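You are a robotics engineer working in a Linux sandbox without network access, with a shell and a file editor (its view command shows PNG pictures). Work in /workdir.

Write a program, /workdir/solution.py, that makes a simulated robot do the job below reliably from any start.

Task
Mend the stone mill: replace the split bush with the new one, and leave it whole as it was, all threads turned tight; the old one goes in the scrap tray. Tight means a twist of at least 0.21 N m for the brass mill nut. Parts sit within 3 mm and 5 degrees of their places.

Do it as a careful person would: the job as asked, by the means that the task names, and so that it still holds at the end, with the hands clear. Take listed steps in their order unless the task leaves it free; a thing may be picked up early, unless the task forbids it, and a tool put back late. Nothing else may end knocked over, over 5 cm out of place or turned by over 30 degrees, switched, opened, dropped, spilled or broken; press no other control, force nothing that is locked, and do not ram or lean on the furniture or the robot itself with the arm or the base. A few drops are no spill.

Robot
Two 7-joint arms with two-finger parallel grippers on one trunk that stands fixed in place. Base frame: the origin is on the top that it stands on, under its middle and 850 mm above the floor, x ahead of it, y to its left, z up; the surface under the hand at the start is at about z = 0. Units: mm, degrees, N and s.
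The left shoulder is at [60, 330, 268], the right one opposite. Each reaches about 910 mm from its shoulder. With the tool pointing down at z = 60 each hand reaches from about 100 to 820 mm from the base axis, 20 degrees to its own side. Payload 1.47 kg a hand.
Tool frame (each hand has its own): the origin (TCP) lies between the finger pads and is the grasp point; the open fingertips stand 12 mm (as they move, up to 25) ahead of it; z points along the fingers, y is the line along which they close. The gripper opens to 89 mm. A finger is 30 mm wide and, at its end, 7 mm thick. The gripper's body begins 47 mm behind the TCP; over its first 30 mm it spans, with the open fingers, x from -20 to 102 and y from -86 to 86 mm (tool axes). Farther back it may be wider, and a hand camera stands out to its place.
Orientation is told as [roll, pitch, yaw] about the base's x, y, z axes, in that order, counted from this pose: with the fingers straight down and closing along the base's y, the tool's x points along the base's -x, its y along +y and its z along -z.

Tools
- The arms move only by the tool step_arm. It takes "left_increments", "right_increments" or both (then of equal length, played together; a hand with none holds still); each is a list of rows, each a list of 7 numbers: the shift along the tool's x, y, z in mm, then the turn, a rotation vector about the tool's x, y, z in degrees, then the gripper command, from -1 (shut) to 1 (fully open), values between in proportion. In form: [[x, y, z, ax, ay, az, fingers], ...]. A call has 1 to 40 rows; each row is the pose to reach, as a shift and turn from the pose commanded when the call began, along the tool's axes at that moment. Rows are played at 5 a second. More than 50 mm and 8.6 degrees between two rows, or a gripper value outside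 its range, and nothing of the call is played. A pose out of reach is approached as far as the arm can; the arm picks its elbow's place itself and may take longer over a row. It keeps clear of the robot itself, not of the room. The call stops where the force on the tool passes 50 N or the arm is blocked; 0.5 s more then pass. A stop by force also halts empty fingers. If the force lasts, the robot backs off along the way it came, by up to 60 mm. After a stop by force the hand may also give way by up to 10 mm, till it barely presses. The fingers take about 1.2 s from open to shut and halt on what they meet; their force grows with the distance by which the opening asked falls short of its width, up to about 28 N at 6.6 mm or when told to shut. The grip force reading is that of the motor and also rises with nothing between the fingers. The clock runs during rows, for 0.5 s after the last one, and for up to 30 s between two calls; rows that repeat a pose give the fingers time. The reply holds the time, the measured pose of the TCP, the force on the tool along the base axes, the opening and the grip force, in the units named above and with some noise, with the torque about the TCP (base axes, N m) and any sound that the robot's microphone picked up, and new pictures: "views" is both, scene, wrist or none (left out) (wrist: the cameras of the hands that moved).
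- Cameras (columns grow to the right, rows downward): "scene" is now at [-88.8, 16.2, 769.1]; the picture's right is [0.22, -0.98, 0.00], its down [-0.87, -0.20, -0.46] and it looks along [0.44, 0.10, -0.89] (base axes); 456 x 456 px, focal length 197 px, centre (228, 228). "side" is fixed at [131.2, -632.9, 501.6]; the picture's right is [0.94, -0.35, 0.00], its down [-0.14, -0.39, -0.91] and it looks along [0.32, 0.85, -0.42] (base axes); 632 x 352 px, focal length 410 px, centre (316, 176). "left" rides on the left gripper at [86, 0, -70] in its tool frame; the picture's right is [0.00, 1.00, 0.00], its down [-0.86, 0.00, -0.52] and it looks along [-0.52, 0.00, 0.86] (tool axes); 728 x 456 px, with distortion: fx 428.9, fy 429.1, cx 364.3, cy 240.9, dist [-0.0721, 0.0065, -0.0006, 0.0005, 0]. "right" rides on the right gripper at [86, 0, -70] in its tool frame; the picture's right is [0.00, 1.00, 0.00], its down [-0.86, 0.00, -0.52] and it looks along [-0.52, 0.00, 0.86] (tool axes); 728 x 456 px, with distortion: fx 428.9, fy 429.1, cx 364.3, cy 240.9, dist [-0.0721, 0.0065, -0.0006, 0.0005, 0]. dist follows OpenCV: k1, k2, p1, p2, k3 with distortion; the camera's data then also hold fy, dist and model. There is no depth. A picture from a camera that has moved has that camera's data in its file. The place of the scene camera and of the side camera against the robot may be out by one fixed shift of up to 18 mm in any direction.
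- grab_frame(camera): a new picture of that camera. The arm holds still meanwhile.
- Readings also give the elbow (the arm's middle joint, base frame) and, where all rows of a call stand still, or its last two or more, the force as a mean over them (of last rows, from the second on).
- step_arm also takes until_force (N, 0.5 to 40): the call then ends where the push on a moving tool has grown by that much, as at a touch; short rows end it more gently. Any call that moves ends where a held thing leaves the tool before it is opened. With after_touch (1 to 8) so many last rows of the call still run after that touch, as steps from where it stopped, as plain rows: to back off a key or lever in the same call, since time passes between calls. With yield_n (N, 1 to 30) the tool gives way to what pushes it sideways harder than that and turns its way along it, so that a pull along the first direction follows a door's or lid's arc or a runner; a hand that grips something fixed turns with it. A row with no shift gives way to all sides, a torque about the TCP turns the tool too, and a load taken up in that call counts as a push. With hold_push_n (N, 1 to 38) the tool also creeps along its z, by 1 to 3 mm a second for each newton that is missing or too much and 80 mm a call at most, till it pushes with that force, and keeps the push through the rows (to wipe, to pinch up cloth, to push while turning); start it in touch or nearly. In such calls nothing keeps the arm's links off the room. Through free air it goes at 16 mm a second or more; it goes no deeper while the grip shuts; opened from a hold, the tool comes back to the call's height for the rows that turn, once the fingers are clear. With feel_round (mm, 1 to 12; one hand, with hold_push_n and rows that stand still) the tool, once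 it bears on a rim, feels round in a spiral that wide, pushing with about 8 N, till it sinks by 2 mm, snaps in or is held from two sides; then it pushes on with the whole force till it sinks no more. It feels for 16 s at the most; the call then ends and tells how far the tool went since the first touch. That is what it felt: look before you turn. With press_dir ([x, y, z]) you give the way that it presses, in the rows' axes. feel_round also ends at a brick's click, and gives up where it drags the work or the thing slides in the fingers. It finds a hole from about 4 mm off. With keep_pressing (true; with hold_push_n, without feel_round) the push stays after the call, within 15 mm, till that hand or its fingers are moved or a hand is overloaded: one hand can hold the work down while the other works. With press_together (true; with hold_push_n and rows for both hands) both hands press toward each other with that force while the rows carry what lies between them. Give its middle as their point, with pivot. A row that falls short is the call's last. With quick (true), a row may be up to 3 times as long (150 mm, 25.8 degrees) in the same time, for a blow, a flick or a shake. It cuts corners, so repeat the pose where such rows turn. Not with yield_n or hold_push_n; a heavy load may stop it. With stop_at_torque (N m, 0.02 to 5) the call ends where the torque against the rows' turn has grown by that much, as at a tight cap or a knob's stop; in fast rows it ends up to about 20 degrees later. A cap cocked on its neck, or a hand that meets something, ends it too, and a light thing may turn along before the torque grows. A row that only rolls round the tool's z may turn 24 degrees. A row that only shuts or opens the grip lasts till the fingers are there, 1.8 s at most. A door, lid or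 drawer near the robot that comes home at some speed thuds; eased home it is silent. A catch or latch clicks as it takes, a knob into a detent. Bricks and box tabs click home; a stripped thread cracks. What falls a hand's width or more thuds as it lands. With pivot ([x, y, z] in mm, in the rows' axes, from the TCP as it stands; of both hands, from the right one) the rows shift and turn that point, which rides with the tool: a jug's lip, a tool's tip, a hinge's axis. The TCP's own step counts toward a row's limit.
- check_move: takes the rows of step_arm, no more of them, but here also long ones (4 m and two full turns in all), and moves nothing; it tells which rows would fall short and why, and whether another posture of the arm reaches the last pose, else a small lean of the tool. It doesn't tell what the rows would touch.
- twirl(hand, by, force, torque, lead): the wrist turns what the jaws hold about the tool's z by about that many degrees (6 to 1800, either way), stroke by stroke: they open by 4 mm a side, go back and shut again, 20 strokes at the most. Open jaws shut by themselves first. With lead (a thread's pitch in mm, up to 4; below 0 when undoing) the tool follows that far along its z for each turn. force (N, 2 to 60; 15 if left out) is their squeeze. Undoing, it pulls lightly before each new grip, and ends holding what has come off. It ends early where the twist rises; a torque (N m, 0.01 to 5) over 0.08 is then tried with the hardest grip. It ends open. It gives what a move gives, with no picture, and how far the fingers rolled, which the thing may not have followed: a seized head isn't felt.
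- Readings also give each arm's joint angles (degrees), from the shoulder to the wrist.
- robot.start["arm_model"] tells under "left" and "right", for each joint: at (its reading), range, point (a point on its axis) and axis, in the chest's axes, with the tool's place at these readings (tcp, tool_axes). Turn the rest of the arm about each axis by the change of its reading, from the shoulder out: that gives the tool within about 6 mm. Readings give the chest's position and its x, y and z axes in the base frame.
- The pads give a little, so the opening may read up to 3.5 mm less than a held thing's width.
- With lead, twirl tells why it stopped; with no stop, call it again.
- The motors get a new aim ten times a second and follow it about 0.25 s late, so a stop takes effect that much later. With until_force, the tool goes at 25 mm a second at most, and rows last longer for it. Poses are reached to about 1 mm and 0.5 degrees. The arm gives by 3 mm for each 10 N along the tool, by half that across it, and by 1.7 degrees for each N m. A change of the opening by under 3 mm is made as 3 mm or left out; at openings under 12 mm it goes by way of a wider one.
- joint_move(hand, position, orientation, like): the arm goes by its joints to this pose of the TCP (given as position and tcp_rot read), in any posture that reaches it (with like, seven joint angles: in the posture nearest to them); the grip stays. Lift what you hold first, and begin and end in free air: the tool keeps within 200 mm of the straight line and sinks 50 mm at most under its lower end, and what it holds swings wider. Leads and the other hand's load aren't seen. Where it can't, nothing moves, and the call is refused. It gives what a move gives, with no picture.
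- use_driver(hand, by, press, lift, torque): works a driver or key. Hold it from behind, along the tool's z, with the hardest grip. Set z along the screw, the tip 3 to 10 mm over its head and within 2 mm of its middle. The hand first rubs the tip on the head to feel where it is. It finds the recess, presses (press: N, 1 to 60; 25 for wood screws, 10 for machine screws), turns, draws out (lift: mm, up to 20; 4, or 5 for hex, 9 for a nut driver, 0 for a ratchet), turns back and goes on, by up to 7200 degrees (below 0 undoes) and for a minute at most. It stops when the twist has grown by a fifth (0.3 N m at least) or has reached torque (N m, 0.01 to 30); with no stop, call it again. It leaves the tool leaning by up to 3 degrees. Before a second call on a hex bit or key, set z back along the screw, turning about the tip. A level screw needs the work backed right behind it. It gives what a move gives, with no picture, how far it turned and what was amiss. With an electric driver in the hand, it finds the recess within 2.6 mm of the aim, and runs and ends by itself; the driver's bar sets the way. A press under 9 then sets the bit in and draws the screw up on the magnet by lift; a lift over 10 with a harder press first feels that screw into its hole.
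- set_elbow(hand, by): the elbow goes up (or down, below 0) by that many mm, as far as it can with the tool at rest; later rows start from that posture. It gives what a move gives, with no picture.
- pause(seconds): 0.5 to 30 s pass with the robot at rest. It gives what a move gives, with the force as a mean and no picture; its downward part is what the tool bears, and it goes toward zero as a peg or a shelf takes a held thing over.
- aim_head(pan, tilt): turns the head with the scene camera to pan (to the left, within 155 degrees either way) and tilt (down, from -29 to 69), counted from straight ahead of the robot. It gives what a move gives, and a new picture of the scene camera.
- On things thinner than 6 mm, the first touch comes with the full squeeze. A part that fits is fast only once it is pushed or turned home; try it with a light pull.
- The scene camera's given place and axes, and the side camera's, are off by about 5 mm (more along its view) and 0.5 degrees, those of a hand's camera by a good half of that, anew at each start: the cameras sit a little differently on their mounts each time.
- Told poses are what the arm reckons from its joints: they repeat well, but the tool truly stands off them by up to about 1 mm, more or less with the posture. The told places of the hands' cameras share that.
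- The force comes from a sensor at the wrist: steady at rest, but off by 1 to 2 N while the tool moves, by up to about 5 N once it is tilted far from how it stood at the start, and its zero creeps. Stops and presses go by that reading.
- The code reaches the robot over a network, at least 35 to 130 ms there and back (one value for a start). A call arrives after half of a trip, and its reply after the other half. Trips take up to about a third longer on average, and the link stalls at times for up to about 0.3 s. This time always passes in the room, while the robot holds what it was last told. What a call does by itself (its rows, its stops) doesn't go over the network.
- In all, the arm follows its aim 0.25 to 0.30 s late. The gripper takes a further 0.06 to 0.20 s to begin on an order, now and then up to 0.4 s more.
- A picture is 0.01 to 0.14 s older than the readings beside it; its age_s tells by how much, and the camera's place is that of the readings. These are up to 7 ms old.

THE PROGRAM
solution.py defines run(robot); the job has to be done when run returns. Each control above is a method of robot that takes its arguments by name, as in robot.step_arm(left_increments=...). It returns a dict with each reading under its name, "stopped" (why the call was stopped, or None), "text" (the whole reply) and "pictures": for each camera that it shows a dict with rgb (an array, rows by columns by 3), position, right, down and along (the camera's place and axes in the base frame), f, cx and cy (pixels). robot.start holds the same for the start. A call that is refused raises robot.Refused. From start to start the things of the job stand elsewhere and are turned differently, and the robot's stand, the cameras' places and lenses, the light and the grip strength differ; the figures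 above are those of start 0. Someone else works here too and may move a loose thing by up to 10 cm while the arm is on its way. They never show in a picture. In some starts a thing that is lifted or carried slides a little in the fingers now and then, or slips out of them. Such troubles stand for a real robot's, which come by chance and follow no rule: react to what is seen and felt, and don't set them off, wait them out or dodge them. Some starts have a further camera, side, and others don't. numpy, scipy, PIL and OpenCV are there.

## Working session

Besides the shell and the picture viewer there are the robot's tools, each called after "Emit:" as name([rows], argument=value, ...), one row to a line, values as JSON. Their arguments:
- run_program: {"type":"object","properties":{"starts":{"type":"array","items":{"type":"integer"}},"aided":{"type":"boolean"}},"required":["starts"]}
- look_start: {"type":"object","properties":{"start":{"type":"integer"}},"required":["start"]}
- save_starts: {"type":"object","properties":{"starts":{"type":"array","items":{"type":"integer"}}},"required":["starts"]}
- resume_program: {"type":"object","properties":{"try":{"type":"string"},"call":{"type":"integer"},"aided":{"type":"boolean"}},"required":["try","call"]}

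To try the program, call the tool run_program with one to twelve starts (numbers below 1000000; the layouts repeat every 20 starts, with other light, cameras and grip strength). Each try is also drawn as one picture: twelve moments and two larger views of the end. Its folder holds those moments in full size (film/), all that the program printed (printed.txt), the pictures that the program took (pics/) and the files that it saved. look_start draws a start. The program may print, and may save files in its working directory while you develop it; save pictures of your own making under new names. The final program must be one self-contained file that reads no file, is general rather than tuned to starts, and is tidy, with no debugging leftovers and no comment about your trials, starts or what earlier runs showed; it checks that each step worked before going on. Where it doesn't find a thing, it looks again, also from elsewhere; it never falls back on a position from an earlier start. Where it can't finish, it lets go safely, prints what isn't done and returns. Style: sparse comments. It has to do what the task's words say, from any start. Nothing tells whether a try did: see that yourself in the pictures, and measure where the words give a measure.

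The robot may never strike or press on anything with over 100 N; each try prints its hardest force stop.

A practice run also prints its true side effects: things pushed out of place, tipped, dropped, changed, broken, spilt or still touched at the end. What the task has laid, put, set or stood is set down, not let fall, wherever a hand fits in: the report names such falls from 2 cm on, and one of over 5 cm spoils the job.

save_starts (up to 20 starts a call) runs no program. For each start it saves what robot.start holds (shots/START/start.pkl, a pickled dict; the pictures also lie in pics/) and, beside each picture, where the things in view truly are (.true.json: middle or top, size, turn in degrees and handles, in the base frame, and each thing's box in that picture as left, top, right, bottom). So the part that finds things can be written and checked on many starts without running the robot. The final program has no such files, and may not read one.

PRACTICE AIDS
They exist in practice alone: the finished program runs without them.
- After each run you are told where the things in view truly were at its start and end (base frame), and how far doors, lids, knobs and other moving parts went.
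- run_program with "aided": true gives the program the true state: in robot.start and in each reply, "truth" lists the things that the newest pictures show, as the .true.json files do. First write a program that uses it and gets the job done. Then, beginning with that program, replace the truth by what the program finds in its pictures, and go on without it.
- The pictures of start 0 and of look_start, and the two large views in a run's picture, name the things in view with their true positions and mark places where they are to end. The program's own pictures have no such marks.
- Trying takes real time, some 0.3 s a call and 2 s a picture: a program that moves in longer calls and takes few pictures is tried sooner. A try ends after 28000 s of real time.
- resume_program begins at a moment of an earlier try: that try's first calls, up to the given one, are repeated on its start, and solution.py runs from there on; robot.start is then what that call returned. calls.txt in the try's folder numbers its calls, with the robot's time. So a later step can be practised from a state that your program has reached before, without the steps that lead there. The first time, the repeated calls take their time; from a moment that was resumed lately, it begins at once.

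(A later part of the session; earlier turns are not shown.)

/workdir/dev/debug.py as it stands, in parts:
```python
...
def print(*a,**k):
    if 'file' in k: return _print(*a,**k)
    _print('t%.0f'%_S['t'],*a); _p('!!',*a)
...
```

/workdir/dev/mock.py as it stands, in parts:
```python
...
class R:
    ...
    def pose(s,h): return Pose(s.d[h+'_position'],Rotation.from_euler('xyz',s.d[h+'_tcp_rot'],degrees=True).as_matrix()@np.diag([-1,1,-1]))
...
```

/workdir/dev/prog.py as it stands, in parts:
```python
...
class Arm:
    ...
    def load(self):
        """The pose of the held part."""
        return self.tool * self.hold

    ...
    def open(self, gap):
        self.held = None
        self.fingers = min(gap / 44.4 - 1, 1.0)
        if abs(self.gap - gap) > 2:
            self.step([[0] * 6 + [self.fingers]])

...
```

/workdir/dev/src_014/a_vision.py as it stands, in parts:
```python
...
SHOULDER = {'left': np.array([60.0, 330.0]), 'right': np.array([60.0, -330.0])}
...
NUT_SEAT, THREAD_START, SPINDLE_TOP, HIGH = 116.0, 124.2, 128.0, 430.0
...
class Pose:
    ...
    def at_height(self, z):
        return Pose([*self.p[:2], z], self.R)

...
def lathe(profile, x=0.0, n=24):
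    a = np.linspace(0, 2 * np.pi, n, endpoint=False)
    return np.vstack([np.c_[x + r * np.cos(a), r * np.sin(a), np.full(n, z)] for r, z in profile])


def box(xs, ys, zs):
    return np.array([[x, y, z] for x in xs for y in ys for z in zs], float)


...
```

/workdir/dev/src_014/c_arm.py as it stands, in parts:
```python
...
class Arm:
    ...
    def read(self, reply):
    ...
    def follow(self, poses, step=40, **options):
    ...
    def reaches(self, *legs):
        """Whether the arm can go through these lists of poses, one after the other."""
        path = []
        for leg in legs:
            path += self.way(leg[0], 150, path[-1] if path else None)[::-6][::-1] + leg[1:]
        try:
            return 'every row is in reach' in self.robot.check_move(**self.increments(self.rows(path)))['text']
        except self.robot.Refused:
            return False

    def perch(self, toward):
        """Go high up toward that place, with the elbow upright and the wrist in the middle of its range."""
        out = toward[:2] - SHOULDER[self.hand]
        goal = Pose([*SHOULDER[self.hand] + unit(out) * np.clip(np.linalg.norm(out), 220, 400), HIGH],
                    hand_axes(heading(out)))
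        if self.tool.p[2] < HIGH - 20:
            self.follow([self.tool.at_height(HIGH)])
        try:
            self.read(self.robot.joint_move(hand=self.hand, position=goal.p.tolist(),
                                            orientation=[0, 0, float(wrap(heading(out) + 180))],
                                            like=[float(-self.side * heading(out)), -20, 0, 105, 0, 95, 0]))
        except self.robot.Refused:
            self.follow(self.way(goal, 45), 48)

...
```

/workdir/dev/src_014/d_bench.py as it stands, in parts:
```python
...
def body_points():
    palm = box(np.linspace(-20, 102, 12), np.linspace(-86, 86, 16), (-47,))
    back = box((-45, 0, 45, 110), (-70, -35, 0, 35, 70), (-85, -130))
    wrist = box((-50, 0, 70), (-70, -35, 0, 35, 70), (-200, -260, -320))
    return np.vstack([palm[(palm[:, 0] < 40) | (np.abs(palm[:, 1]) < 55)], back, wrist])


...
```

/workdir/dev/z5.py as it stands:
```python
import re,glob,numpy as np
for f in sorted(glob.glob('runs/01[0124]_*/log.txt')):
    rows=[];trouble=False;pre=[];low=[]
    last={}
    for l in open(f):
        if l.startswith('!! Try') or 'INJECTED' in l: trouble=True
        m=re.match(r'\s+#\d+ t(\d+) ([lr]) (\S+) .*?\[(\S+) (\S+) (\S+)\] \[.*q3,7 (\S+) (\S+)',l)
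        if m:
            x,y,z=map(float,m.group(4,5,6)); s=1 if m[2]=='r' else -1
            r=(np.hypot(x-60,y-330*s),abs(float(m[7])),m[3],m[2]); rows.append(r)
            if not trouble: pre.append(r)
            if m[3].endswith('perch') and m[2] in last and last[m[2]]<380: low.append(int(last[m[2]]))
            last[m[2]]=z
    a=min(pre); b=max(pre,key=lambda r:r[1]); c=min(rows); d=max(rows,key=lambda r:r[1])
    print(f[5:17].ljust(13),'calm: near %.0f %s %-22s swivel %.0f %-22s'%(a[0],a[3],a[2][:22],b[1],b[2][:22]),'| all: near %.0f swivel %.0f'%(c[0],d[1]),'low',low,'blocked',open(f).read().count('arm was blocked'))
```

```bash
cd /workdir; cat dev/debug.py; cat dev/mock.py; sed -n 1,80p src/a_vision.py
```

```text
# ---- development wrapper ----
import pickle as _pk, time as _time, traceback as _tb, sys as _sys
_KEY={'brass mill nut':'nut','top millstone':'stone','new bush':'new','split bush':'old','scrap tray':'tray','stone mill bed':'bed'}
_S=dict(seen={},n=0,calls=0,job=None,t=0)
_LOG=open('log.txt','w')
def _p(*a):
    print(*a,file=_LOG,flush=True)
def _f(v,k=1): return '['+' '.join('%.*f'%(k,x) for x in np.ravel(v))+']'
def _ps(P): return 'None' if P is None else '%s h%.0f t%.1f'%(_f(P.p),heading(P.R[:,0]),P.tilt)
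def _truth(d):
    t=d.get('truth')
    if not t: return
    if isinstance(t,dict): t=t['things']
    for x in t:
        k=_KEY.get(x['name'])
        if k:
            v=(x['centre'],x['yaw'],x['tilt'],x['foot_top_z'][0]); o=_S['seen'].get(k)
            if v!=o:
                _S['seen'][k]=v
                _p('        TRUE',k,_f(v[0],0),'yaw',v[1],'tilt',v[2],'foot',v[3])
def _inhand(d,h):
    job=_S['job']; arm=job and getattr(job,h)
    if arm and arm.held:
        k=arm.held.split()[0]; t=_S['seen'].get(k)
        if t and 'truth' in d:
            R=Rotation.from_euler('xyz',d[h+'_tcp_rot'],degrees=True).as_matrix()@np.diag([-1,1,-1]); c=R.T@(np.array(t[0])-d[h+'_position'])
            o=_S.get('ih')
            if o is None or o[0]!=k: _S['ih']=(k,c)
            elif np.linalg.norm(c-o[1])>2.2: _p('        SLID',k,_f(c-o[1]),'tilt',t[2]); _S['ih']=(k,c)
    elif arm: _S['ih']=None
class _Proxy:
    def __init__(s,r): s.r=r; s.start=r.start; s.Refused=r.Refused; _truth(r.start)
    def __getattr__(s,name):
        f=getattr(s.r,name)
        def call(**k):
            who='/'.join(fr.name for fr in _tb.extract_stack()[-6:-1] if fr.name not in('step','attempt','run','w','<lambda>','call'))
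            try: d=f(**k)
            except s.Refused as e: _p('REFUSED',name,who,e); raise
            _S['calls']+=1
            h=k.get('hand') or ('left' if 'left_increments' in k else 'right')
            if name=='check_move': _p('   #%d check'%_S['calls'],d['text'][:110].replace('\n',' '))
            elif name in('grab_frame','aim_head'):
                _S['n']+=1; (cn,c),=[(a,b) for a,b in d['pictures'].items() if a==k.get('camera','scene')]
                _truth(d); job=_S['job']; arm=getattr(job,cn,None)
                c=dict(c); c['rgb']=cv2.imencode('.jpg',np.ascontiguousarray(c['rgb'][...,::-1]),[cv2.IMWRITE_JPEG_QUALITY,97,cv2.IMWRITE_JPEG_SAMPLING_FACTOR,cv2.IMWRITE_JPEG_SAMPLING_FACTOR_444])[1]
                pp=lambda P:None if P is None else (P.p,P.R)
                _pk.dump(dict(pic=c,cam=cn,who=who,seen=dict(_S['seen']),fix=arm.fix if arm else np.zeros(6),tool=arm and pp(arm.tool),gap=arm and arm.gap,held=arm and arm.held,hold=arm and pp(arm.hold),at=job.bench and {a:pp(b) for a,b in job.bench.at.items()}),open('v%03d.pkl'%_S['n'],'wb'))
                _p('   #%d PIC v%03d'%(_S['calls'],_S['n']),cn,who)
            else:
                ex=' | '.join(l for l in d['text'].split('\n') if not l.startswith(('left','right','chest','head','time')))
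                o=' '.join('%s=%s'%(a[:5],b) for a,b in k.items() if a in('until_force','hold_push_n','stop_at_torque','feel_round'))
                _S['t']=d['time']
                _p('   #%d t%.0f'%(_S['calls'],d['time']),h[0],who,o,_f(d[h+'_position']),_f(d[h+'_tcp_rot']),'F',_f(d[h+'_contact_force']),'Tz',d[h+'_torque'][2],'gap',d[h+'_finger_gap'],'q3,7 %.0f %.0f'%(d[h+'_joint angles'][2],d[h+'_joint angles'][6]),ex[:170])
                _truth(d); _inhand(d,h)
            return d
        return call
def _wrap(owner,name,show):
    f=getattr(owner,name) if isinstance(owner,type) else owner[name]
    def w(*a,**k):
        r=f(*a,**k); _p('  >',name,show(a,r)); return r
    if isinstance(owner,type): setattr(owner,name,w)
    else: owner[name]=w
_g=globals()
_wrap(_g,'spot_in',lambda a,r:'%s %s'%(a[1],_ps(r)))
_wrap(_g,'pose_about',lambda a,r:'%s %s mid %s axis h%.0f n%d rating %.2f'%(a[1],_ps(r[0]),r[0] and _f(r[0](MIDDLE[a[1]]*UP)),heading(r[0].axis) if r[0] else 0,len(a[0]),r[1]))
_wrap(_g,'calibrate',lambda a,r:'%s %s miss %.2f n%d'%(_f(r[0],2),_ps(r[1]),r[2],len(a[0])))
_wrap(View,'rim_centre',lambda a,r:None if r is None else _f(r,2))
_wrap(Handling,'see',lambda a,r:'%s %s %s'%(a[2],r,_ps(a[0].bench.at[a[2]])))
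_wrap(Handling,'levelled',lambda a,r:_ps(r))
_wrap(_g,'slid_hold',lambda a,r:'%s seen %s believed %s'%(a[1],_ps(r),_ps(a[2])))
_wrap(Handling,'grasp',lambda a,r:'%s %s %s lean %s'%(a[1].hand,a[2],_ps(r),r and (round(lean_of(r.inverse()*a[0].bench.at[a[2]])),pinched(r.inverse()*a[0].bench.at[a[2]]))))
_wrap(Job,'tighten',lambda a,r:'%s undone %.0f'%(r,a[0].undone))
_att=Job.attempt
_stp=Job.steps
def _steps(s):
    _S['steps']=_stp(s); return list(_S['steps'])[_S.get('first',0):]
Job.steps=_steps
def _attempt(s,arm,action):
    _S['job']=s; _p('== STEP',[t for t,_,a in _S['steps'] if a==action],arm.hand,_S['calls'])
    _save(s); return _att(s,arm,action)
def _plain(o):
    if isinstance(o,Pose): return ('POSE',o.p,o.R)
    if isinstance(o,dict): return {k:_plain(v) for k,v in o.items()}
    if isinstance(o,(set,list)): return [str(x) for x in o]
    if isinstance(o,(Arm,Bench)): return ('OBJ',{k:_plain(v) for k,v in vars(o).items() if k!='robot'})
    return o
def _save(s): _pk.dump({k:_plain(v) for k,v in vars(s).items() if k!='robot'},open('state%03d.pkl'%_S['calls'],'wb'))
Job.attempt=_attempt
_print=print
def print(*a,**k):
    if 'file' in k: return _print(*a,**k)
    _print('t%.0f'%_S['t'],*a); _p('!!',*a)
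_run=run
def run(robot):
    t0=_time.time()
    try: _run(_Proxy(robot))
    except Exception: _p(_tb.format_exc()); print(_tb.format_exc()[-400:])
    print('real %.0f calls %d pics %d'%(_time.time()-t0,_S['calls'],_S['n']))
import sys,time,pickle; sys.path.insert(0,'/workdir/dev')
import prog; from prog import *
class R:
    class Refused(Exception): pass
    def __init__(s):
        s.start=pickle.load(open('/workdir/shots/0/start.pkl','rb')); s.d=dict(s.start); s.n=0; s.w=22
    def pose(s,h): return Pose(s.d[h+'_position'],Rotation.from_euler('xyz',s.d[h+'_tcp_rot'],degrees=True).as_matrix()@np.diag([-1,1,-1]))
    def put(s,h,P):
        s.d[h+'_position']=P.p; s.d[h+'_tcp_rot']=Rotation.from_matrix(P.R@np.diag([-1,1,-1])).as_euler('xyz',degrees=True)
        a=getattr(job,h); q=[0]*7; q[6]=a.wrist_at(P)*-a.side; s.d[h+'_joint angles']=q
    def check_move(s,**k): s.n+=1; assert len(list(k.values())[0])<=40; return {'text':'every row is in reach'}
    def joint_move(s,hand,position,orientation,like): s.d[hand+'_position']=position; s.d[hand+'_tcp_rot']=orientation; s.put(hand,s.pose(hand)); return s.d
    def step_arm(s,**k):
        h='left' if 'left_increments' in k else 'right'; rows=np.array(k[h+'_increments']); P0=s.pose(h); a=getattr(job,h); s.d['stopped']=None
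        for r in rows:
            P=P0*Pose(r[:3],spun(r[3:6]))
            if 'until_force' in k and a.held and P.p[2]<P0.p[2] and (P*a.hold)(part_points(a.held))[:,2].min()<8+4*(a.held=='nut' and (P*a.hold).tilt<20): s.d['stopped']='touch'; break
        s.put(h,P); s.d[h+'_finger_gap']=(s.w if s.w>25 or (r[6]==-1 and s.d[h+'_finger_gap'] in (22,42)) or abs(s.d[h+'_finger_gap']-42)<1 else 56) if r[6]==-1 else (r[6]+1)*44.4; return s.d
robot=R(); job=Job(robot); job.bench=b=Bench(Pose([280,30,8],turn(UP,90))); job.stone_axes=b.board.R
b.at['tray']=b.board*Pose([-243,0,0]); b.at['new bush']=b.board*Pose([270,80,0])
Arm.look=lambda s:type('V',(),{'hide':lambda *a:None})(); prog.slid_hold=lambda *a:None; Handling.see=lambda *a:True
Handling.search=lambda s,a,n:s.mislaid.discard(n)
job.rest(job.left); job.rest(job.right)
_rel=Handling.release
def rel(s,arm,pose): print('   put',arm.held,pose.p.round(),'tilt',round(pose.tilt),'lean',round(Pose(pose.p,-arm.tool.R).tilt)); _rel(s,arm,pose)
Handling.release=rel
_g=Handling.note_hold
def nh(s,arm,name): _g(s,arm,name); print('   took',name,'PINCH'*int(pinched(arm.hold)),'rel lean',round(lean_of(arm.hold)),'slant',round(Pose([0,0,0],-arm.tool.R).tilt),'hold',arm.hold(MIDDLE[name]*UP).round(1),'wrist',round(arm.wrist))
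Handling.note_hold=nh
def lying(name,along,across,h,tilt,z): 
    A=turn(UP,h)@turn(ACROSS,tilt); return Pose(b.board([along,across,z])-A@[0,0,MIDDLE[name]],A)
if __name__!="__main__": cases=[]
else: cases=[('new bush',job.left,b.at['new bush']),('new bush',job.left,lying('new bush',200,0,30,96,13.9)),('new bush',job.left,lying('new bush',150,60,200,96,13.9)),
 ('new bush',job.left,lying('new bush',72,30,160,96,44)),('old bush',job.right,lying('old bush',-160,85,100,96,13.9)),
 ('nut',job.right,lying('nut',-160,85,100,90,15)),('nut',job.right,lying('nut',-160,85,100,180,10.7)),('nut',job.right,lying('nut',-70,0,0,0,40)),('nut',job.right,lying('nut',-70,0,0,90,45))]
for name,arm,pose in cases:
    keep=dict(b.at); b.at[name]=pose; robot.w=GRIP[name][0]; t=time.time(); robot.n=0; print(name,pose.p.round(),round(pose.tilt))
    if name!='nut': b.at['stone']=b.board*Pose([-180,-60,0])if name=='new bush' else b.board*Pose([180,-50,0]); b.at.pop('nut')
    if name=='new bush': b.at.pop('old bush')
    try:
        job.take_over(arm); place=b.at['tray'].at_height(12) if name=='old bush' else job.seat(name)
        job.pick(arm,name,place); tool,_=job.carry(arm,[place],45); print('   final tilt',round(arm.load.tilt),'lean',round(Pose([0,0,0],-arm.tool.R).tilt))
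    except Mishap as e: print('   MISHAP',e)
    print('   %.1f s, %d checks'%(time.time()-t,robot.n)); arm.open(60); b.at=keep; job.mislaid.clear()
"""Mend the stone mill: take off nut and top stone, swap the bush, put it together again."""
from contextlib import suppress
from copy import copy
from functools import cache, cached_property
from itertools import combinations, product

import cv2
import numpy as np
from scipy.optimize import least_squares
from scipy.spatial.distance import cdist
from scipy.spatial.transform import Rotation

UP, ACROSS = np.array([0.0, 0.0, 1.0]), np.array([0.0, 1.0, 0.0])
SHOULDER = {'left': np.array([60.0, 330.0]), 'right': np.array([60.0, -330.0])}

# Heights above the table and sizes of the parts, in mm.
BOARD, TRAY_FLOOR, TRAY_RIM, BED_RIM, BED_TOP = 8.0, 12.0, 33.0, 55.6, 60.0
NUT_SEAT, THREAD_START, SPINDLE_TOP, HIGH = 116.0, 124.2, 128.0, 430.0
PITCH, HANDLE, RIM_RADIUS = 1.25, 75.5, 92.7


def unit(v):
    return np.asarray(v, float) / max(np.linalg.norm(v), 1e-9)


def wrap(angle):
    return (angle + 180) % 360 - 180


def spun(vector):
    return Rotation.from_rotvec(vector, degrees=True).as_matrix()


def turn(axis, degrees):
    return spun(unit(axis) * degrees)


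def heading(v):
    return np.degrees(np.arctan2(v[1], v[0]))


def rotvec(R):
    return Rotation.from_matrix(R).as_rotvec(degrees=True)


def apart(a, b):
    """The level distance between two poses."""
    return np.linalg.norm(a.p[:2] - b.p[:2])


def swing(a, b):
    """The least rotation that takes direction a to direction b."""
    axis = np.cross(a, b)
    angle = np.degrees(np.arctan2(np.linalg.norm(axis), np.dot(a, b)))
    return turn(axis if np.linalg.norm(axis) > 1e-9 else np.cross(a, [0.6, 0.8, 0.1]), angle)


class Pose:
    def __init__(self, p, R=None):
        self.p = np.array(p, float)
        self.R = np.eye(3) if R is None else np.array(R, float)

    def __call__(self, points):
        return np.asarray(points, float) @ self.R.T + self.p

    def __mul__(self, other):
        return Pose(self(other.p), self.R @ other.R)

    def inverse(self):
        return Pose(-self.R.T @ self.p, self.R.T)

    def shifted(self, by):
        return Pose(self.p + by, self.R)

    def at_height(self, z):
        return Pose([*self.p[:2], z], self.R)

    def turned(self, R, about):
        return Pose(about + R @ (self.p - about), R @ self.R)
```

```bash
cd /workdir; sed -n 935,975p runs/014_start67/log.txt | cut -c1-330; grep -l "leant on" runs/*/log.txt; grep -h "leant on" runs/*/log.txt | cut -c1-260 | head -40
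```

```text
   #679 check right hand would fall short: row 2, 3, 4, 5 (row 2: the arm would meet the other arm; short by 41.0 mm and 44.
   #680 check right hand would fall short: row 3, 4, 5, 6, 7, 8 (row 3: the arm would meet the other arm; short by 14.0 mm a
   #681 check right hand would fall short: row 5, 6, 7, 8, 9 (row 5: joint 7 at its end (1 is at the shoulder); short by 4.0
   #682 check every row is in reach
   #683 check every row is in reach
  > grasp right nut [240.5 265.3 38.2] h-54 t150.0 lean (-149, np.False_)
   #684 t849 r clear_away/pick/approach/open  [270.6 208.2 127.6] [0.1 0.1 118.1] F [0.3 -0.5 -1.0] Tz 0.01 gap 42.2 q3,7 30 142 stops so far: 1
   #685 t852 r approach/travel/_follow/follow  [256.0 243.1 85.7] [-0.2 -30.0 126.3] F [0.2 -0.4 -0.9] Tz 0.0 gap 42.2 q3,7 47 113 stops so far: 1
   #686 PIC v094 right take_off_nut/clear_away/pick/approach/look
  > spot_in nut [238.1 269.3 27.2] h104 t177.7
  > see nut True [238.1 269.3 27.2] h104 t177.7
   #687 t853 r grip/settle/_follow/follow  [256.4 244.2 85.9] [-0.2 -30.0 126.3] F [0.2 -0.7 -0.9] Tz -0.02 gap 42.2 q3,7 46 113 stops so far: 1
   #688 t854 r grip/settle/_follow/follow  [256.4 244.2 85.8] [0.3 -30.3 125.6] F [0.5 -0.1 -1.0] Tz 0.02 gap 42.2 q3,7 47 113 stops so far: 1
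   #689 t855 r grip/settle/_follow/follow  [256.4 245.5 85.9] [-0.2 -30.0 125.8] F [0.0 -0.3 -1.2] Tz -0.01 gap 42.2 q3,7 46 113 stops so far: 1
   #690 t858 r pick/grip/_follow/follow until=5 [240.0 265.9 38.5] [0.3 -29.6 126.1] F [0.0 -0.5 -1.2] Tz -0.02 gap 42.2 q3,7 42 116 stops so far: 1
   #691 t859 r grip/settle/_follow/follow  [240.0 266.9 37.6] [-0.1 -30.0 126.2] F [0.3 -0.5 -1.2] Tz 0.0 gap 42.2 q3,7 42 116 stops so far: 1
   #692 t860 r pick/grip/shut_on/shut  [240.1 266.9 37.6] [-0.1 -30.0 126.2] F [0.0 -0.2 -1.1] Tz 0.0 gap 30.0 q3,7 42 116 stops so far: 1
        TRUE nut [240 268 18] yaw -146.0 tilt 180 foot 8.0
   #693 t861 r pick/lift/_follow/follow  [240.2 266.9 40.9] [-0.1 -30.0 126.3] F [0.2 -0.5 -1.9] Tz -0.02 gap 30.0 q3,7 42 116 stops so far: 1
        TRUE nut [240 268 21] yaw -146.0 tilt 180 foot 12.0
   #694 t863 r pick/lift/_follow/follow until=12 [239.9 267.2 59.5] [-0.1 -30.0 126.2] F [0.1 -0.4 -1.9] Tz -0.02 gap 30.0 q3,7 43 116 stops so far: 1
        TRUE nut [239 268 40] yaw -146.0 tilt 180 foot 30.0
   #695 check every row is in reach
   #696 t869 r carry/travel/_follow/follow  [213.3 220.7 56.3] [-0.3 56.4 -105.5] F [0.0 -0.4 -1.9] Tz 0.02 gap 30.0 q3,7 -16 13 stops so far: 1
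        TRUE nut [218 241 55] yaw -16.0 tilt 94 foot 39.0
   #697 PIC v095 right clear_away/put_aside/carry/look_past_load/look
   #698 t870 r put_aside/set_down/_follow/follow until=4.0 [215.0 221.1 42.3] [-0.5 56.8 -105.3] F [0.0 -0.4 -1.7] Tz 0.01 gap 30.0 q3,7 -16 13 stops so far: 1
        TRUE nut [220 241 41] yaw -15.0 tilt 93 foot 25.0
   #699 t872 r put_aside/set_down/_follow/follow until=2.5 [215.7 222.5 39.9] [0.7 57.0 -104.5] F [0.4 -0.5 -1.9] Tz 0.06 gap 30.0 q3,7 -17 14 the right forearm leant on something, up to 57 N | hardest press of base, trunk or arm so far: 56 N | stops so far: 2 | stopped in row 6 (right hand): the arm was blocked
        TRUE new [286 -12 88] yaw -159.0 tilt 0 foot 60.0
        TRUE stone [288 7 93] yaw -93.0 tilt 0 foot 60.0
        TRUE nut [221 242 39] yaw -15.0 tilt 93 foot 23.0
   #700 t873 r put_aside/set_down/release/open  [215.2 222.8 40.3] [0.6 57.2 -104.4] F [0.4 -0.6 -1.2] Tz 0.06 gap 42.2 q3,7 -17 14 the right forearm leant on something, up to 16 N | hardest press of base, trunk or arm so far: 56 N | stops so far: 2
        TRUE new [287 -12 88] yaw -159.0 tilt 0 foot 60.0
        TRUE nut [248 268 18] yaw 143.0 tilt 180 foot 8.0
   #701 t875 r set_down/release/_follow/follow  [203.2 177.1 69.5] [0.6 57.1 -104.5] F [0.5 -0.4 -1.5] Tz 0.07 gap 42.2 q3,7 -18 11 the right forearm leant on something, up to 5 N | hardest press of base, trunk or arm so far: 56 N | stops so far: 2
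        TRUE stone [289 7 93] yaw -93.0 tilt 0 foot 60.0
   #702 t876 r clear_away/locate/search/open  [203.3 177.2 69.4] [0.6 57.1 -104.5] F [0.5 -0.4 -1.4] Tz 0.07 gap 85.1 q3,7 -18 11 hardest press of base, trunk or arm so far: 56 N | stops so far: 2
   #703 check right hand would fall short: row 2 (row 2: the arm would meet the other arm; short by 88.0 mm and 26.0 degrees
   #704 check right hand would fall short: row 2 (row 2: the arm would meet the other arm; short by 88.0 mm and 26.0 degrees
   #705 check every row is in reach
runs/014_start67/log.txt
runs/014_start72/log.txt
   #699 t872 r put_aside/set_down/_follow/follow until=2.5 [215.7 222.5 39.9] [0.7 57.0 -104.5] F [0.4 -0.5 -1.9] Tz 0.06 gap 30.0 q3,7 -17 14 the right forearm leant on something, up to 57 N | hardest press of base, trunk or arm so far: 56 N | stops so far: 2
   #700 t873 r put_aside/set_down/release/open  [215.2 222.8 40.3] [0.6 57.2 -104.4] F [0.4 -0.6 -1.2] Tz 0.06 gap 42.2 q3,7 -17 14 the right forearm leant on something, up to 16 N | hardest press of base, trunk or arm so far: 56 N | stops so far: 2
   #701 t875 r set_down/release/_follow/follow  [203.2 177.1 69.5] [0.6 57.1 -104.5] F [0.5 -0.4 -1.5] Tz 0.07 gap 42.2 q3,7 -18 11 the right forearm leant on something, up to 5 N | hardest press of base, trunk or arm so far: 56 N | stops so far: 2
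   #456 t606 l set_down/release/_follow/follow  [156.6 58.8 35.4] [1.3 73.4 165.8] F [0.5 0.0 0.2] Tz -0.04 gap 42.2 q3,7 63 149 the left forearm leant on something, up to 22 N | stops so far: 1 | stopped in row 3 (left hand): the arm was blocked; the commande
```

```bash
cd /workdir; grep -n "TRUE tray" runs/014_start69/log.txt; grep -n "TRUE bed" runs/014_start67/log.txt | head -2; grep -n "!!" runs/014_start69/log.txt
```

```text
6:        TRUE tray [315 -145 21] yaw -91.0 tilt 0 foot 8.0
261:        TRUE tray [307 -202 21] yaw -100.0 tilt 0 foot 8.0
283:        TRUE tray [308 -202 21] yaw -100.0 tilt 0 foot 8.0
821:        TRUE tray [307 -202 21] yaw -100.0 tilt 0 foot 8.0
1:        TRUE bed [285 -30 68] yaw -92.0 tilt 0 foot 8.0
127:        TRUE bed [285 -29 68] yaw -92.0 tilt 0 foot 8.0
253:!! INJECTED drop of old bush off 90 [315.6 7.7 82.3]
402:!! INJECTED drop of nut on 12 [311.3 108.5 149.9]
408:!! Trying again: the nut slipped out of the fingers
454:!! Trying again: the right hand cannot get at the nut
588:!! Trying again: the left hand did not get to its place
893:!! The mill is mended, with a twist of 0.31 N m on the nut.
894:!! real 1531 calls 626 pics 82
Batch 013 (clean final = dev/src_013, unaided, starts 112-123): 12/12 by true positions; slips recovered in 115, 121, 122.
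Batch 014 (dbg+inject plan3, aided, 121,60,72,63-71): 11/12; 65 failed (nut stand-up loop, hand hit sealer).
```

```bash
cd /workdir; cat > dev/z6.py <<'E'
import pickle,numpy as np
from scipy.spatial.transform import Rotation as Ro
from scipy.optimize import least_squares
s=pickle.load(open('shots/0/start.pkl','rb'))
def model(h):
    m=s['arm_model'][h]; return m
m=model('right'); print(m.keys()); print(m)
E
python3 dev/z6.py; sed -n '/#45[0-9] /p' runs/014_start72/log.txt | cut -c1-300; grep -n "TRUE bed\|TRUE stone" runs/014_start72/log.txt | tail -5
```

```text
dict_keys(['at', 'range', 'point', 'axis', 'slides', 'tcp', 'tool_axes'])
{'at': [27.01, 4.36, 9.86, 91.07, -0.74, 84.63, -143.08], 'range': [[-175.0, 175.0], [-116.0, 118.0], [-175.0, 175.0], [-3.0, 181.0], [-175.0, 175.0], [-95.0, 178.0], [-175.0, 175.0]], 'point': [[60.0, -330.0, 0.0], [60.0, -330.0, 0.0], [79.8, -319.9, 292.2], [121.7, -288.4, 288.3], [400.8, -80.1, 333.4], [400.8, -80.1, 333.4], [461.5, -34.4, 236.4]], 'axis': [[0.0, 0.0, 1.0], [-0.4542, 0.8909, 0.0], [0.0677, 0.0345, 0.9971], [-0.5996, 0.8002, 0.013], [0.796, 0.598, -0.0935], [-0.6006, 0.7996, 0.0001], [-0.0001, 0.0001, -1.0]], 'slides': [False, False, False, False, False, False, False], 'tcp': [461.5, -34.4, 86.6], 'tool_axes': [[-1.0, 0.0002, 0.0001], [0.0002, 1.0, 0.0001], [-0.0001, 0.0001, -1.0]]}
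   #450 t597 l carry/travel/_follow/follow  [180.3 52.1 62.7] [-40.2 58.6 120.2] F [0.2 0.0 -0.4] Tz -0.02 gap 29.0 q3,7 58 148 
   #451 t600 l carry/travel/_follow/follow  [172.2 54.6 51.1] [-0.8 73.8 164.8] F [0.6 0.1 -0.4] Tz -0.05 gap 29.0 q3,7 69 157 
   #452 PIC v062 left clear_away/put_aside/carry/look_past_load/look
   #453 t601 l put_aside/set_down/_follow/follow until=4.0 [171.7 55.1 37.3] [1.4 73.4 166.4] F [0.5 0.0 -0.3] Tz -0.04 gap 29.0 q3,7 66 159 
   #454 t603 l put_aside/set_down/_follow/follow until=2.5 [171.4 54.3 29.6] [1.2 73.4 166.2] F [0.4 0.2 0.6] Tz -0.05 gap 29.0 q3,7 65 159 stopped in row 6 (left hand): the force on the tool changed by as much as was asked; the commanded pose now lies on the row's line, as far along as the tool got
   #455 t604 l put_aside/set_down/release/open  [171.5 55.3 29.6] [1.2 73.5 165.7] F [0.5 0.2 0.2] Tz -0.07 gap 42.2 q3,7 64 159 
   #456 t606 l set_down/release/_follow/follow  [156.6 58.8 35.4] [1.3 73.4 165.8] F [0.5 0.0 0.2] Tz -0.04 gap 42.2 q3,7 63 149 the left forearm leant on something, up to 22 N | stops so far: 1 | stopped in row 3 (left hand): the arm was blocked; the commanded pose is now the measured one
   #457 t607 l clear_away/locate/search/open  [156.7 58.8 35.3] [1.3 73.5 165.7] F [0.4 0.1 0.2] Tz -0.04 gap 84.8 q3,7 63 149 stops so far: 1
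   #458 check left hand would fall short: row 1 (row 1: the arm would meet the robot's body; short by 86.0 mm and 37.0 degre
   #459 check left hand would fall short: row 1 (row 1: the arm would meet the robot's body; short by 86.0 mm and 37.0 degre
930:        TRUE stone [263 -131 171] yaw -92.0 tilt 0 foot 138.0
932:        TRUE stone [262 -132 165] yaw -92.0 tilt 0 foot 132.0
935:        TRUE stone [262 -132 93] yaw -92.0 tilt 0 foot 60.0
981:        TRUE stone [262 -133 93] yaw -92.0 tilt 0 foot 60.0
987:        TRUE bed [261 -169 68] yaw -92.0 tilt 0 foot 8.0
```

```bash
cd /workdir; cat > dev/z7.py <<'E'
import re,glob,numpy as np
for f in sorted(glob.glob('runs/01[0124]_*/log.txt')):
    last={};hist={'l':[],'r':[]}
    for l in open(f):
        m=re.match(r'\s+#\d+ t(\d+) ([lr]) (\S+) .*?\[(\S+) (\S+) (\S+)\] \[(.*?)\].*q3,7 (\S+) (\S+)(.*)',l)
        if m:
            h=m[2]
            if m[3].endswith('perch') and hist[h] and float(hist[h][-1][6])<380:
                print(f[5:17])
                for k in hist[h][-2:]+[m]: print('    t',k[1],h,k[3][-28:],k[4],k[5],k[6],'[',k[7],']',k[8],k[9],re.sub(r'stops so far: \d+','',k[10])[:150])
            hist[h].append(m)
E
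python3 dev/z7.py | head -120
```

```text
011_start29/
    t 517 l recover/_follow/follow 103.5 -119.5 249.7 [ -0.3 -0.1 0.5 ] 39 -98  
    t 518 l rest/perch/_follow/follow 103.5 -119.4 270.7 [ -0.4 0.0 0.6 ] 39 -99  
    t 521 l attempt/take_over/rest/perch 328.9 599.9 430.0 [ 0.1 0.0 -135.0 ] -2 0  
011_start29/
    t 640 l recover/_follow/follow 103.6 -119.2 271.3 [ -0.2 0.0 0.5 ] 39 -99  
    t 641 l rest/perch/_follow/follow 103.5 -119.1 271.0 [ -0.2 0.0 0.5 ] 39 -99  
    t 645 l attempt/take_over/rest/perch 329.6 598.8 430.2 [ 0.1 0.2 -135.1 ] -2 0  
011_start29/
    t 768 l recover/_follow/follow 104.0 -120.6 241.4 [ -0.1 0.1 0.7 ] 40 -98  
    t 769 l rest/perch/_follow/follow 104.0 -120.6 241.4 [ -0.1 0.1 0.7 ] 40 -98  
    t 772 l attempt/take_over/rest/perch 330.9 599.8 429.9 [ 0.1 0.0 -135.1 ] -1 0  
012_start41/
    t 494 r recover/_follow/follow 297.5 288.1 271.6 [ 0.2 -0.2 152.4 ] 46 108  
    t 496 r rest/perch/_follow/follow 296.4 286.6 301.1 [ 0.1 -0.1 152.4 ] 41 104  
    t 499 r attempt/take_over/rest/perch 330.0 -600.0 430.5 [ 0.1 -0.2 135.2 ] -2 0  
012_start41/
    t 694 r recover/_follow/follow 296.2 289.1 272.2 [ 0.1 0.2 152.3 ] 33 105  
    t 695 r rest/perch/_follow/follow 296.2 287.3 300.9 [ 0.0 0.1 152.3 ] 26 101  
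    t 698 r attempt/take_over/rest/perch 329.8 -600.5 429.8 [ 0.0 -0.1 135.1 ] -1 0  
012_start41/
    t 876 r recover/_follow/follow 299.3 288.1 270.9 [ 0.3 -0.1 152.3 ] 33 105  
    t 877 r rest/perch/_follow/follow 298.6 286.1 300.5 [ 0.1 -0.2 152.1 ] 30 101  
    t 880 r attempt/take_over/rest/perch 329.3 -600.1 430.0 [ -0.1 -0.1 134.8 ] -3 1  
012_start45/
    t 822 r recover/_follow/follow 230.9 220.7 87.8 [ 0.6 -21.5 -142.2 ] 19 35  
    t 824 r rest/perch/_follow/follow 230.2 219.8 305.6 [ 0.6 -21.2 -142.3 ] 19 38  
    t 827 r attempt/take_over/rest/perch 329.2 -599.9 429.5 [ 0.0 0.0 135.0 ] -2 0  
012_start46/
    t 570 r _down/release/_follow/follow 241.8 283.8 124.7 [ -0.1 0.1 -93.4 ] 1 -13  
    t 596 r pproach/perch/_follow/follow 242.3 283.9 178.6 [ 0.0 0.1 -93.4 ] 1 -13  
    t 598 r ear_away/pick/approach/perch 237.0 28.5 430.6 [ 0.1 0.0 -116.2 ] -2 0  
012_start49/
    t 362 r recover/_follow/follow 352.5 294.9 228.6 [ 0.2 -0.1 148.1 ] 15 99  
    t 363 r rest/perch/_follow/follow 351.4 293.7 232.9 [ 0.2 -0.1 148.1 ] 15 100  
    t 366 r attempt/take_over/rest/perch 329.9 -599.7 430.4 [ -0.1 0.1 135.1 ] -2 0  
014_start65/
    t 1604 r recover/_follow/follow 203.2 279.1 144.9 [ 0.3 -18.8 -105.2 ] 63 12  
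    t 1604 r rest/perch/_follow/follow 202.7 277.8 151.9 [ 0.3 -18.8 -105.2 ] 62 13  
    t 1608 r <module>/rest/perch 329.3 -599.9 430.2 [ -0.3 0.0 134.8 ] -2 0  
014_start66/
    t 802 r _round/travel/_follow/follow 269.2 -26.7 130.2 [ 0.3 -0.1 -162.7 ] 84 157  
    t 809 r pproach/perch/_follow/follow 269.7 -28.2 331.1 [ 0.1 0.0 -162.3 ] 78 175  
    t 815 r ear_away/pick/approach/perch 208.1 -41.0 430.1 [ 0.0 0.1 -116.9 ] 2 -1  
```

```bash
cd /workdir; python3 - <<'E'
import re
def sub(f,a,b):
    s=open(f).read(); assert s.count(a)==1,(f,a,s.count(a)); open(f,'w').write(s.replace(a,b))

sub('src/c_arm.py','''        path = []
        for leg in legs:
            path += self.way''','''        if any(np.linalg.norm(pose.p[:2] + SHOULDER[self.hand] * [-1, 1]) < 185 for leg in legs for pose in leg):
            return False   # too near the other arm's base
        path = []
        for leg in legs:
            path += self.way''')
sub('src/c_arm.py','''            self.follow([self.tool.at_height(HIGH)])
''','''            self.follow([self.tool.at_height(HIGH)])
        if self.tool.p[2] < HIGH - 100:   # the other arm is in the way
            self.follow([Pose([300, 0, HIGH], self.tool.R)])
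''')
sub('src/d_bench.py','''    wrist = box((-50, 0, 70), (-70, -35, 0, 35, 70), (-200, -260, -320))
    return np.vstack([palm[(palm[:, 0] < 40) | (np.abs(palm[:, 1]) < 55)], back, wrist])''','''    wrist = lathe([(r, z) for r in (35, 70) for z in (-180, -230)] + [(r, z) for r in (100, 130) for z in (-230, -290)])
    return np.vstack([palm[(palm[:, 0] < 40) | (np.abs(palm[:, 1]) < 55)], back, wrist])''')
E
grep -n "def lathe" -A8 src/a_vision.py; grep -n "def box" -A4 src/a_vision.py; cat dev/mock2.py; ls shots/0 shots/0/pics; python3 dev/z5.py | cut -c1-110 | tail -36
```

```text
90:def lathe(profile, x=0.0, n=24):
91-    a = np.linspace(0, 2 * np.pi, n, endpoint=False)
92-    return np.vstack([np.c_[x + r * np.cos(a), r * np.sin(a), np.full(n, z)] for r, z in profile])
93-
94-
95-def box(xs, ys, zs):
96-    return np.array([[x, y, z] for x in xs for y in ys for z in zs], float)
97-
98-
95:def box(xs, ys, zs):
96-    return np.array([[x, y, z] for x in xs for y in ys for z in zs], float)
97-
98-
99-# Each shape is a list of convex pieces, with its origin in the middle of the part's foot.
import cases as C
from mock import *
import time
real=[('012_start43','nut',34,5),('012_start46','nut',39,5),('012_start41','old bush',40,2),('012_start44','old bush',24,2),('012_start49','old bush',24,2),('011_start21','nut',38,2),('011_start26','nut',36,2),('011_start31','nut',18,3),('011_start29','nut',37,3),('011_start20','nut',18,2),('011_start24','new bush',33,3),('011_start24','new bush',40,3),('011_start20','new bush',30,2),('011_start24','old bush',24,2)]
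for c in real[int(sys.argv[1]):int(sys.argv[2])]:
    vs=C.groups(c[0],c[2],c[3]); name=c[1]; t=vs[-1].seen[name.split()[0]]
    st=pickle.load(open(sorted(C.glob.glob('runs/%s/state*.pkl'%c[0]))[-1],'rb'))
    job.blocked=[]; job.bench=b=Bench(Pose(*st['bench'][1]['board'][1:])); b.at=dict(vs[-1].at); job.stone_axes=b.board.R; job.mislaid={name}
    pose=(job.make_out(vs,name,[np.array(t[0],float)])+[None])[0]
    if pose is None: print(c,'NOT FOUND'); continue
    pass; b.at[name]=pose; job.mislaid.clear()
    print(c,'found',C.ps(pose),'r %.0f'%apart(Pose(pose(core(name))),b.at['bed']),'axis vs radial %.0f'%wrap(heading(pose.axis)-heading(pose(core(name))-b.at['bed'].p)),'true',t[0],t[2])
    for arm in (job.right,job.left):
        keep=dict(b.at); robot.w=GRIP[name][0]; t0=time.time(); robot.n=0
        try:
            job.take_over(arm); place=b.at['tray'].at_height(12) if name=='old bush' else job.seat(name)
            job.pick(arm,name,place); print('   OK',arm.hand)
        except Mishap as e: print('   MISHAP',e)
        print('   %.1f s, %d checks'%(time.time()-t0,robot.n)); arm.open(60); b.at=keep; job.mislaid.clear()
shots/0:
pics
start.pkl

shots/0/pics:
000_left.json
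000_left.png
000_left.true.json
000_right.json
000_right.png
000_right.true.json
000_scene.json
000_scene.png
000_scene.true.json
000_side.json
000_side.png
000_side.true.json
011_start20/  calm: near 316 r carry/travel/_follow/f swivel 33 rest/perch/_follow/fol | all: near 195 swivel 
011_start21/  calm: near 283 r set_up_camera/travel/_ swivel 40 rest/perch/_follow/fol | all: near 243 swivel 
011_start22/  calm: near 259 r put_aside/set_down/_fo swivel 40 rest/perch/_follow/fol | all: near 259 swivel 
011_start23/  calm: near 217 r put_aside/set_down/_fo swivel 28 set_up_camera/travel/_ | all: near 216 swivel 
011_start24/  calm: near 262 r carry/travel/_follow/f swivel 42 rest/perch/_follow/fol | all: near 213 swivel 
011_start25/  calm: near 274 r clear_away/pick/approa swivel 30 take_off_nut/unscrew/r | all: near 273 swivel 
011_start26/  calm: near 268 r carry/travel/_follow/f swivel 82 pick/grip/_follow/foll | all: near 268 swivel 
011_start27/  calm: near 301 r pick/lift/_follow/foll swivel 82 slide_on/_follow/follo | all: near 301 swivel 
011_start28/  calm: near 327 r carry/travel/_follow/f swivel 43 take_off_nut/unscrew/r | all: near 260 swivel 
011_start29/  calm: near 212 r carry/travel/_follow/f swivel 29 set_up_camera/travel/_ | all: near 212 swivel 
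011_start30/  calm: near 265 r put_aside/set_down/_fo swivel 25 take_off_nut/unscrew/r | all: near 263 swivel 
011_start31/  calm: near 344 l set_up_camera/travel/_ swivel 30 take_off_nut/unscrew/r | all: near 310 swivel 
012_start40/  calm: near 277 r carry/travel/_follow/f swivel 27 set_up_camera/travel/_ | all: near 208 swivel 
012_start41/  calm: near 286 r set_up_camera/travel/_ swivel 38 take_off_nut/unscrew/r | all: near 240 swivel 
012_start42/  calm: near 307 r carry/travel/_follow/f swivel 36 take_off_nut/unscrew/r | all: near 213 swivel 
012_start43/  calm: near 317 r carry/travel/_follow/f swivel 30 set_up_camera/travel/_ | all: near 291 swivel 
012_start44/  calm: near 257 r put_aside/set_down/_fo swivel 29 unscrew/grip/shut_on/s | all: near 211 swivel 
012_start45/  calm: near 331 r carry/travel/_follow/f swivel 32 take_off_nut/unscrew/r | all: near 198 swivel 
012_start46/  calm: near 276 r set_down/release/_foll swivel 83 pick/grip/_follow/foll | all: near 188 swivel 
012_start47/  calm: near 300 r clear_away/pick/approa swivel 75 pick/grip/_follow/foll | all: near 181 swivel 
012_start48/  calm: near 333 l set_up_camera/travel/_ swivel 33 unscrew/grip/_follow/f | all: near 271 swivel 
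012_start49/  calm: near 210 r carry/travel/_follow/f swivel 27 set_up_camera/travel/_ | all: near 210 swivel 
012_start50/  calm: near 269 r carry/travel/_follow/f swivel 30 take_off_nut/unscrew/r | all: near 161 swivel 
012_start51/  calm: near 347 l locate/search/open     swivel 41 rest/perch/_follow/fol | all: near 250 swivel 
014_start121  calm: near 185 r put_aside/set_down/_fo swivel 64 pick/grip/_follow/foll | all: near 185 swivel 
014_start60/  calm: near 276 r carry/travel/_follow/f swivel 29 set_up_camera/travel/_ | all: near 144 swivel 
014_start63/  calm: near 219 r pick/lift/_follow/foll swivel 30 set_up_camera/travel/_ | all: near 219 swivel 
014_start64/  calm: near 289 r carry/travel/_follow/f swivel 29 take_off_nut/unscrew/r | all: near 182 swivel 
014_start65/  calm: near 247 r carry/travel/_follow/f swivel 32 take_off_nut/unscrew/r | all: near 142 swivel 
014_start66/  calm: near 247 r carry/travel/_follow/f swivel 33 set_up_camera/travel/_ | all: near 159 swivel 
014_start67/  calm: near 365 r carry/travel/_follow/f swivel 27 take_off_nut/unscrew/r | all: near 159 swivel 
014_start68/  calm: near 331 l set_up_camera/travel/_ swivel 43 take_off_nut/unscrew/r | all: near 169 swivel 
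014_start69/  calm: near 211 r carry/travel/_follow/f swivel 27 rest/perch/_follow/fol | all: near 183 swivel 
014_start70/  calm: near 253 r put_aside/set_down/_fo swivel 25 take_off_nut/unscrew/r | all: near 166 swivel 
014_start71/  calm: near 343 l set_up_camera/travel/_ swivel 32 take_off_nut/unscrew/r | all: near 237 swivel 
014_start72/  calm: near 257 l locate/search/open     swivel 49 unscrew/grip/_follow/f | all: near 230 swivel 
```

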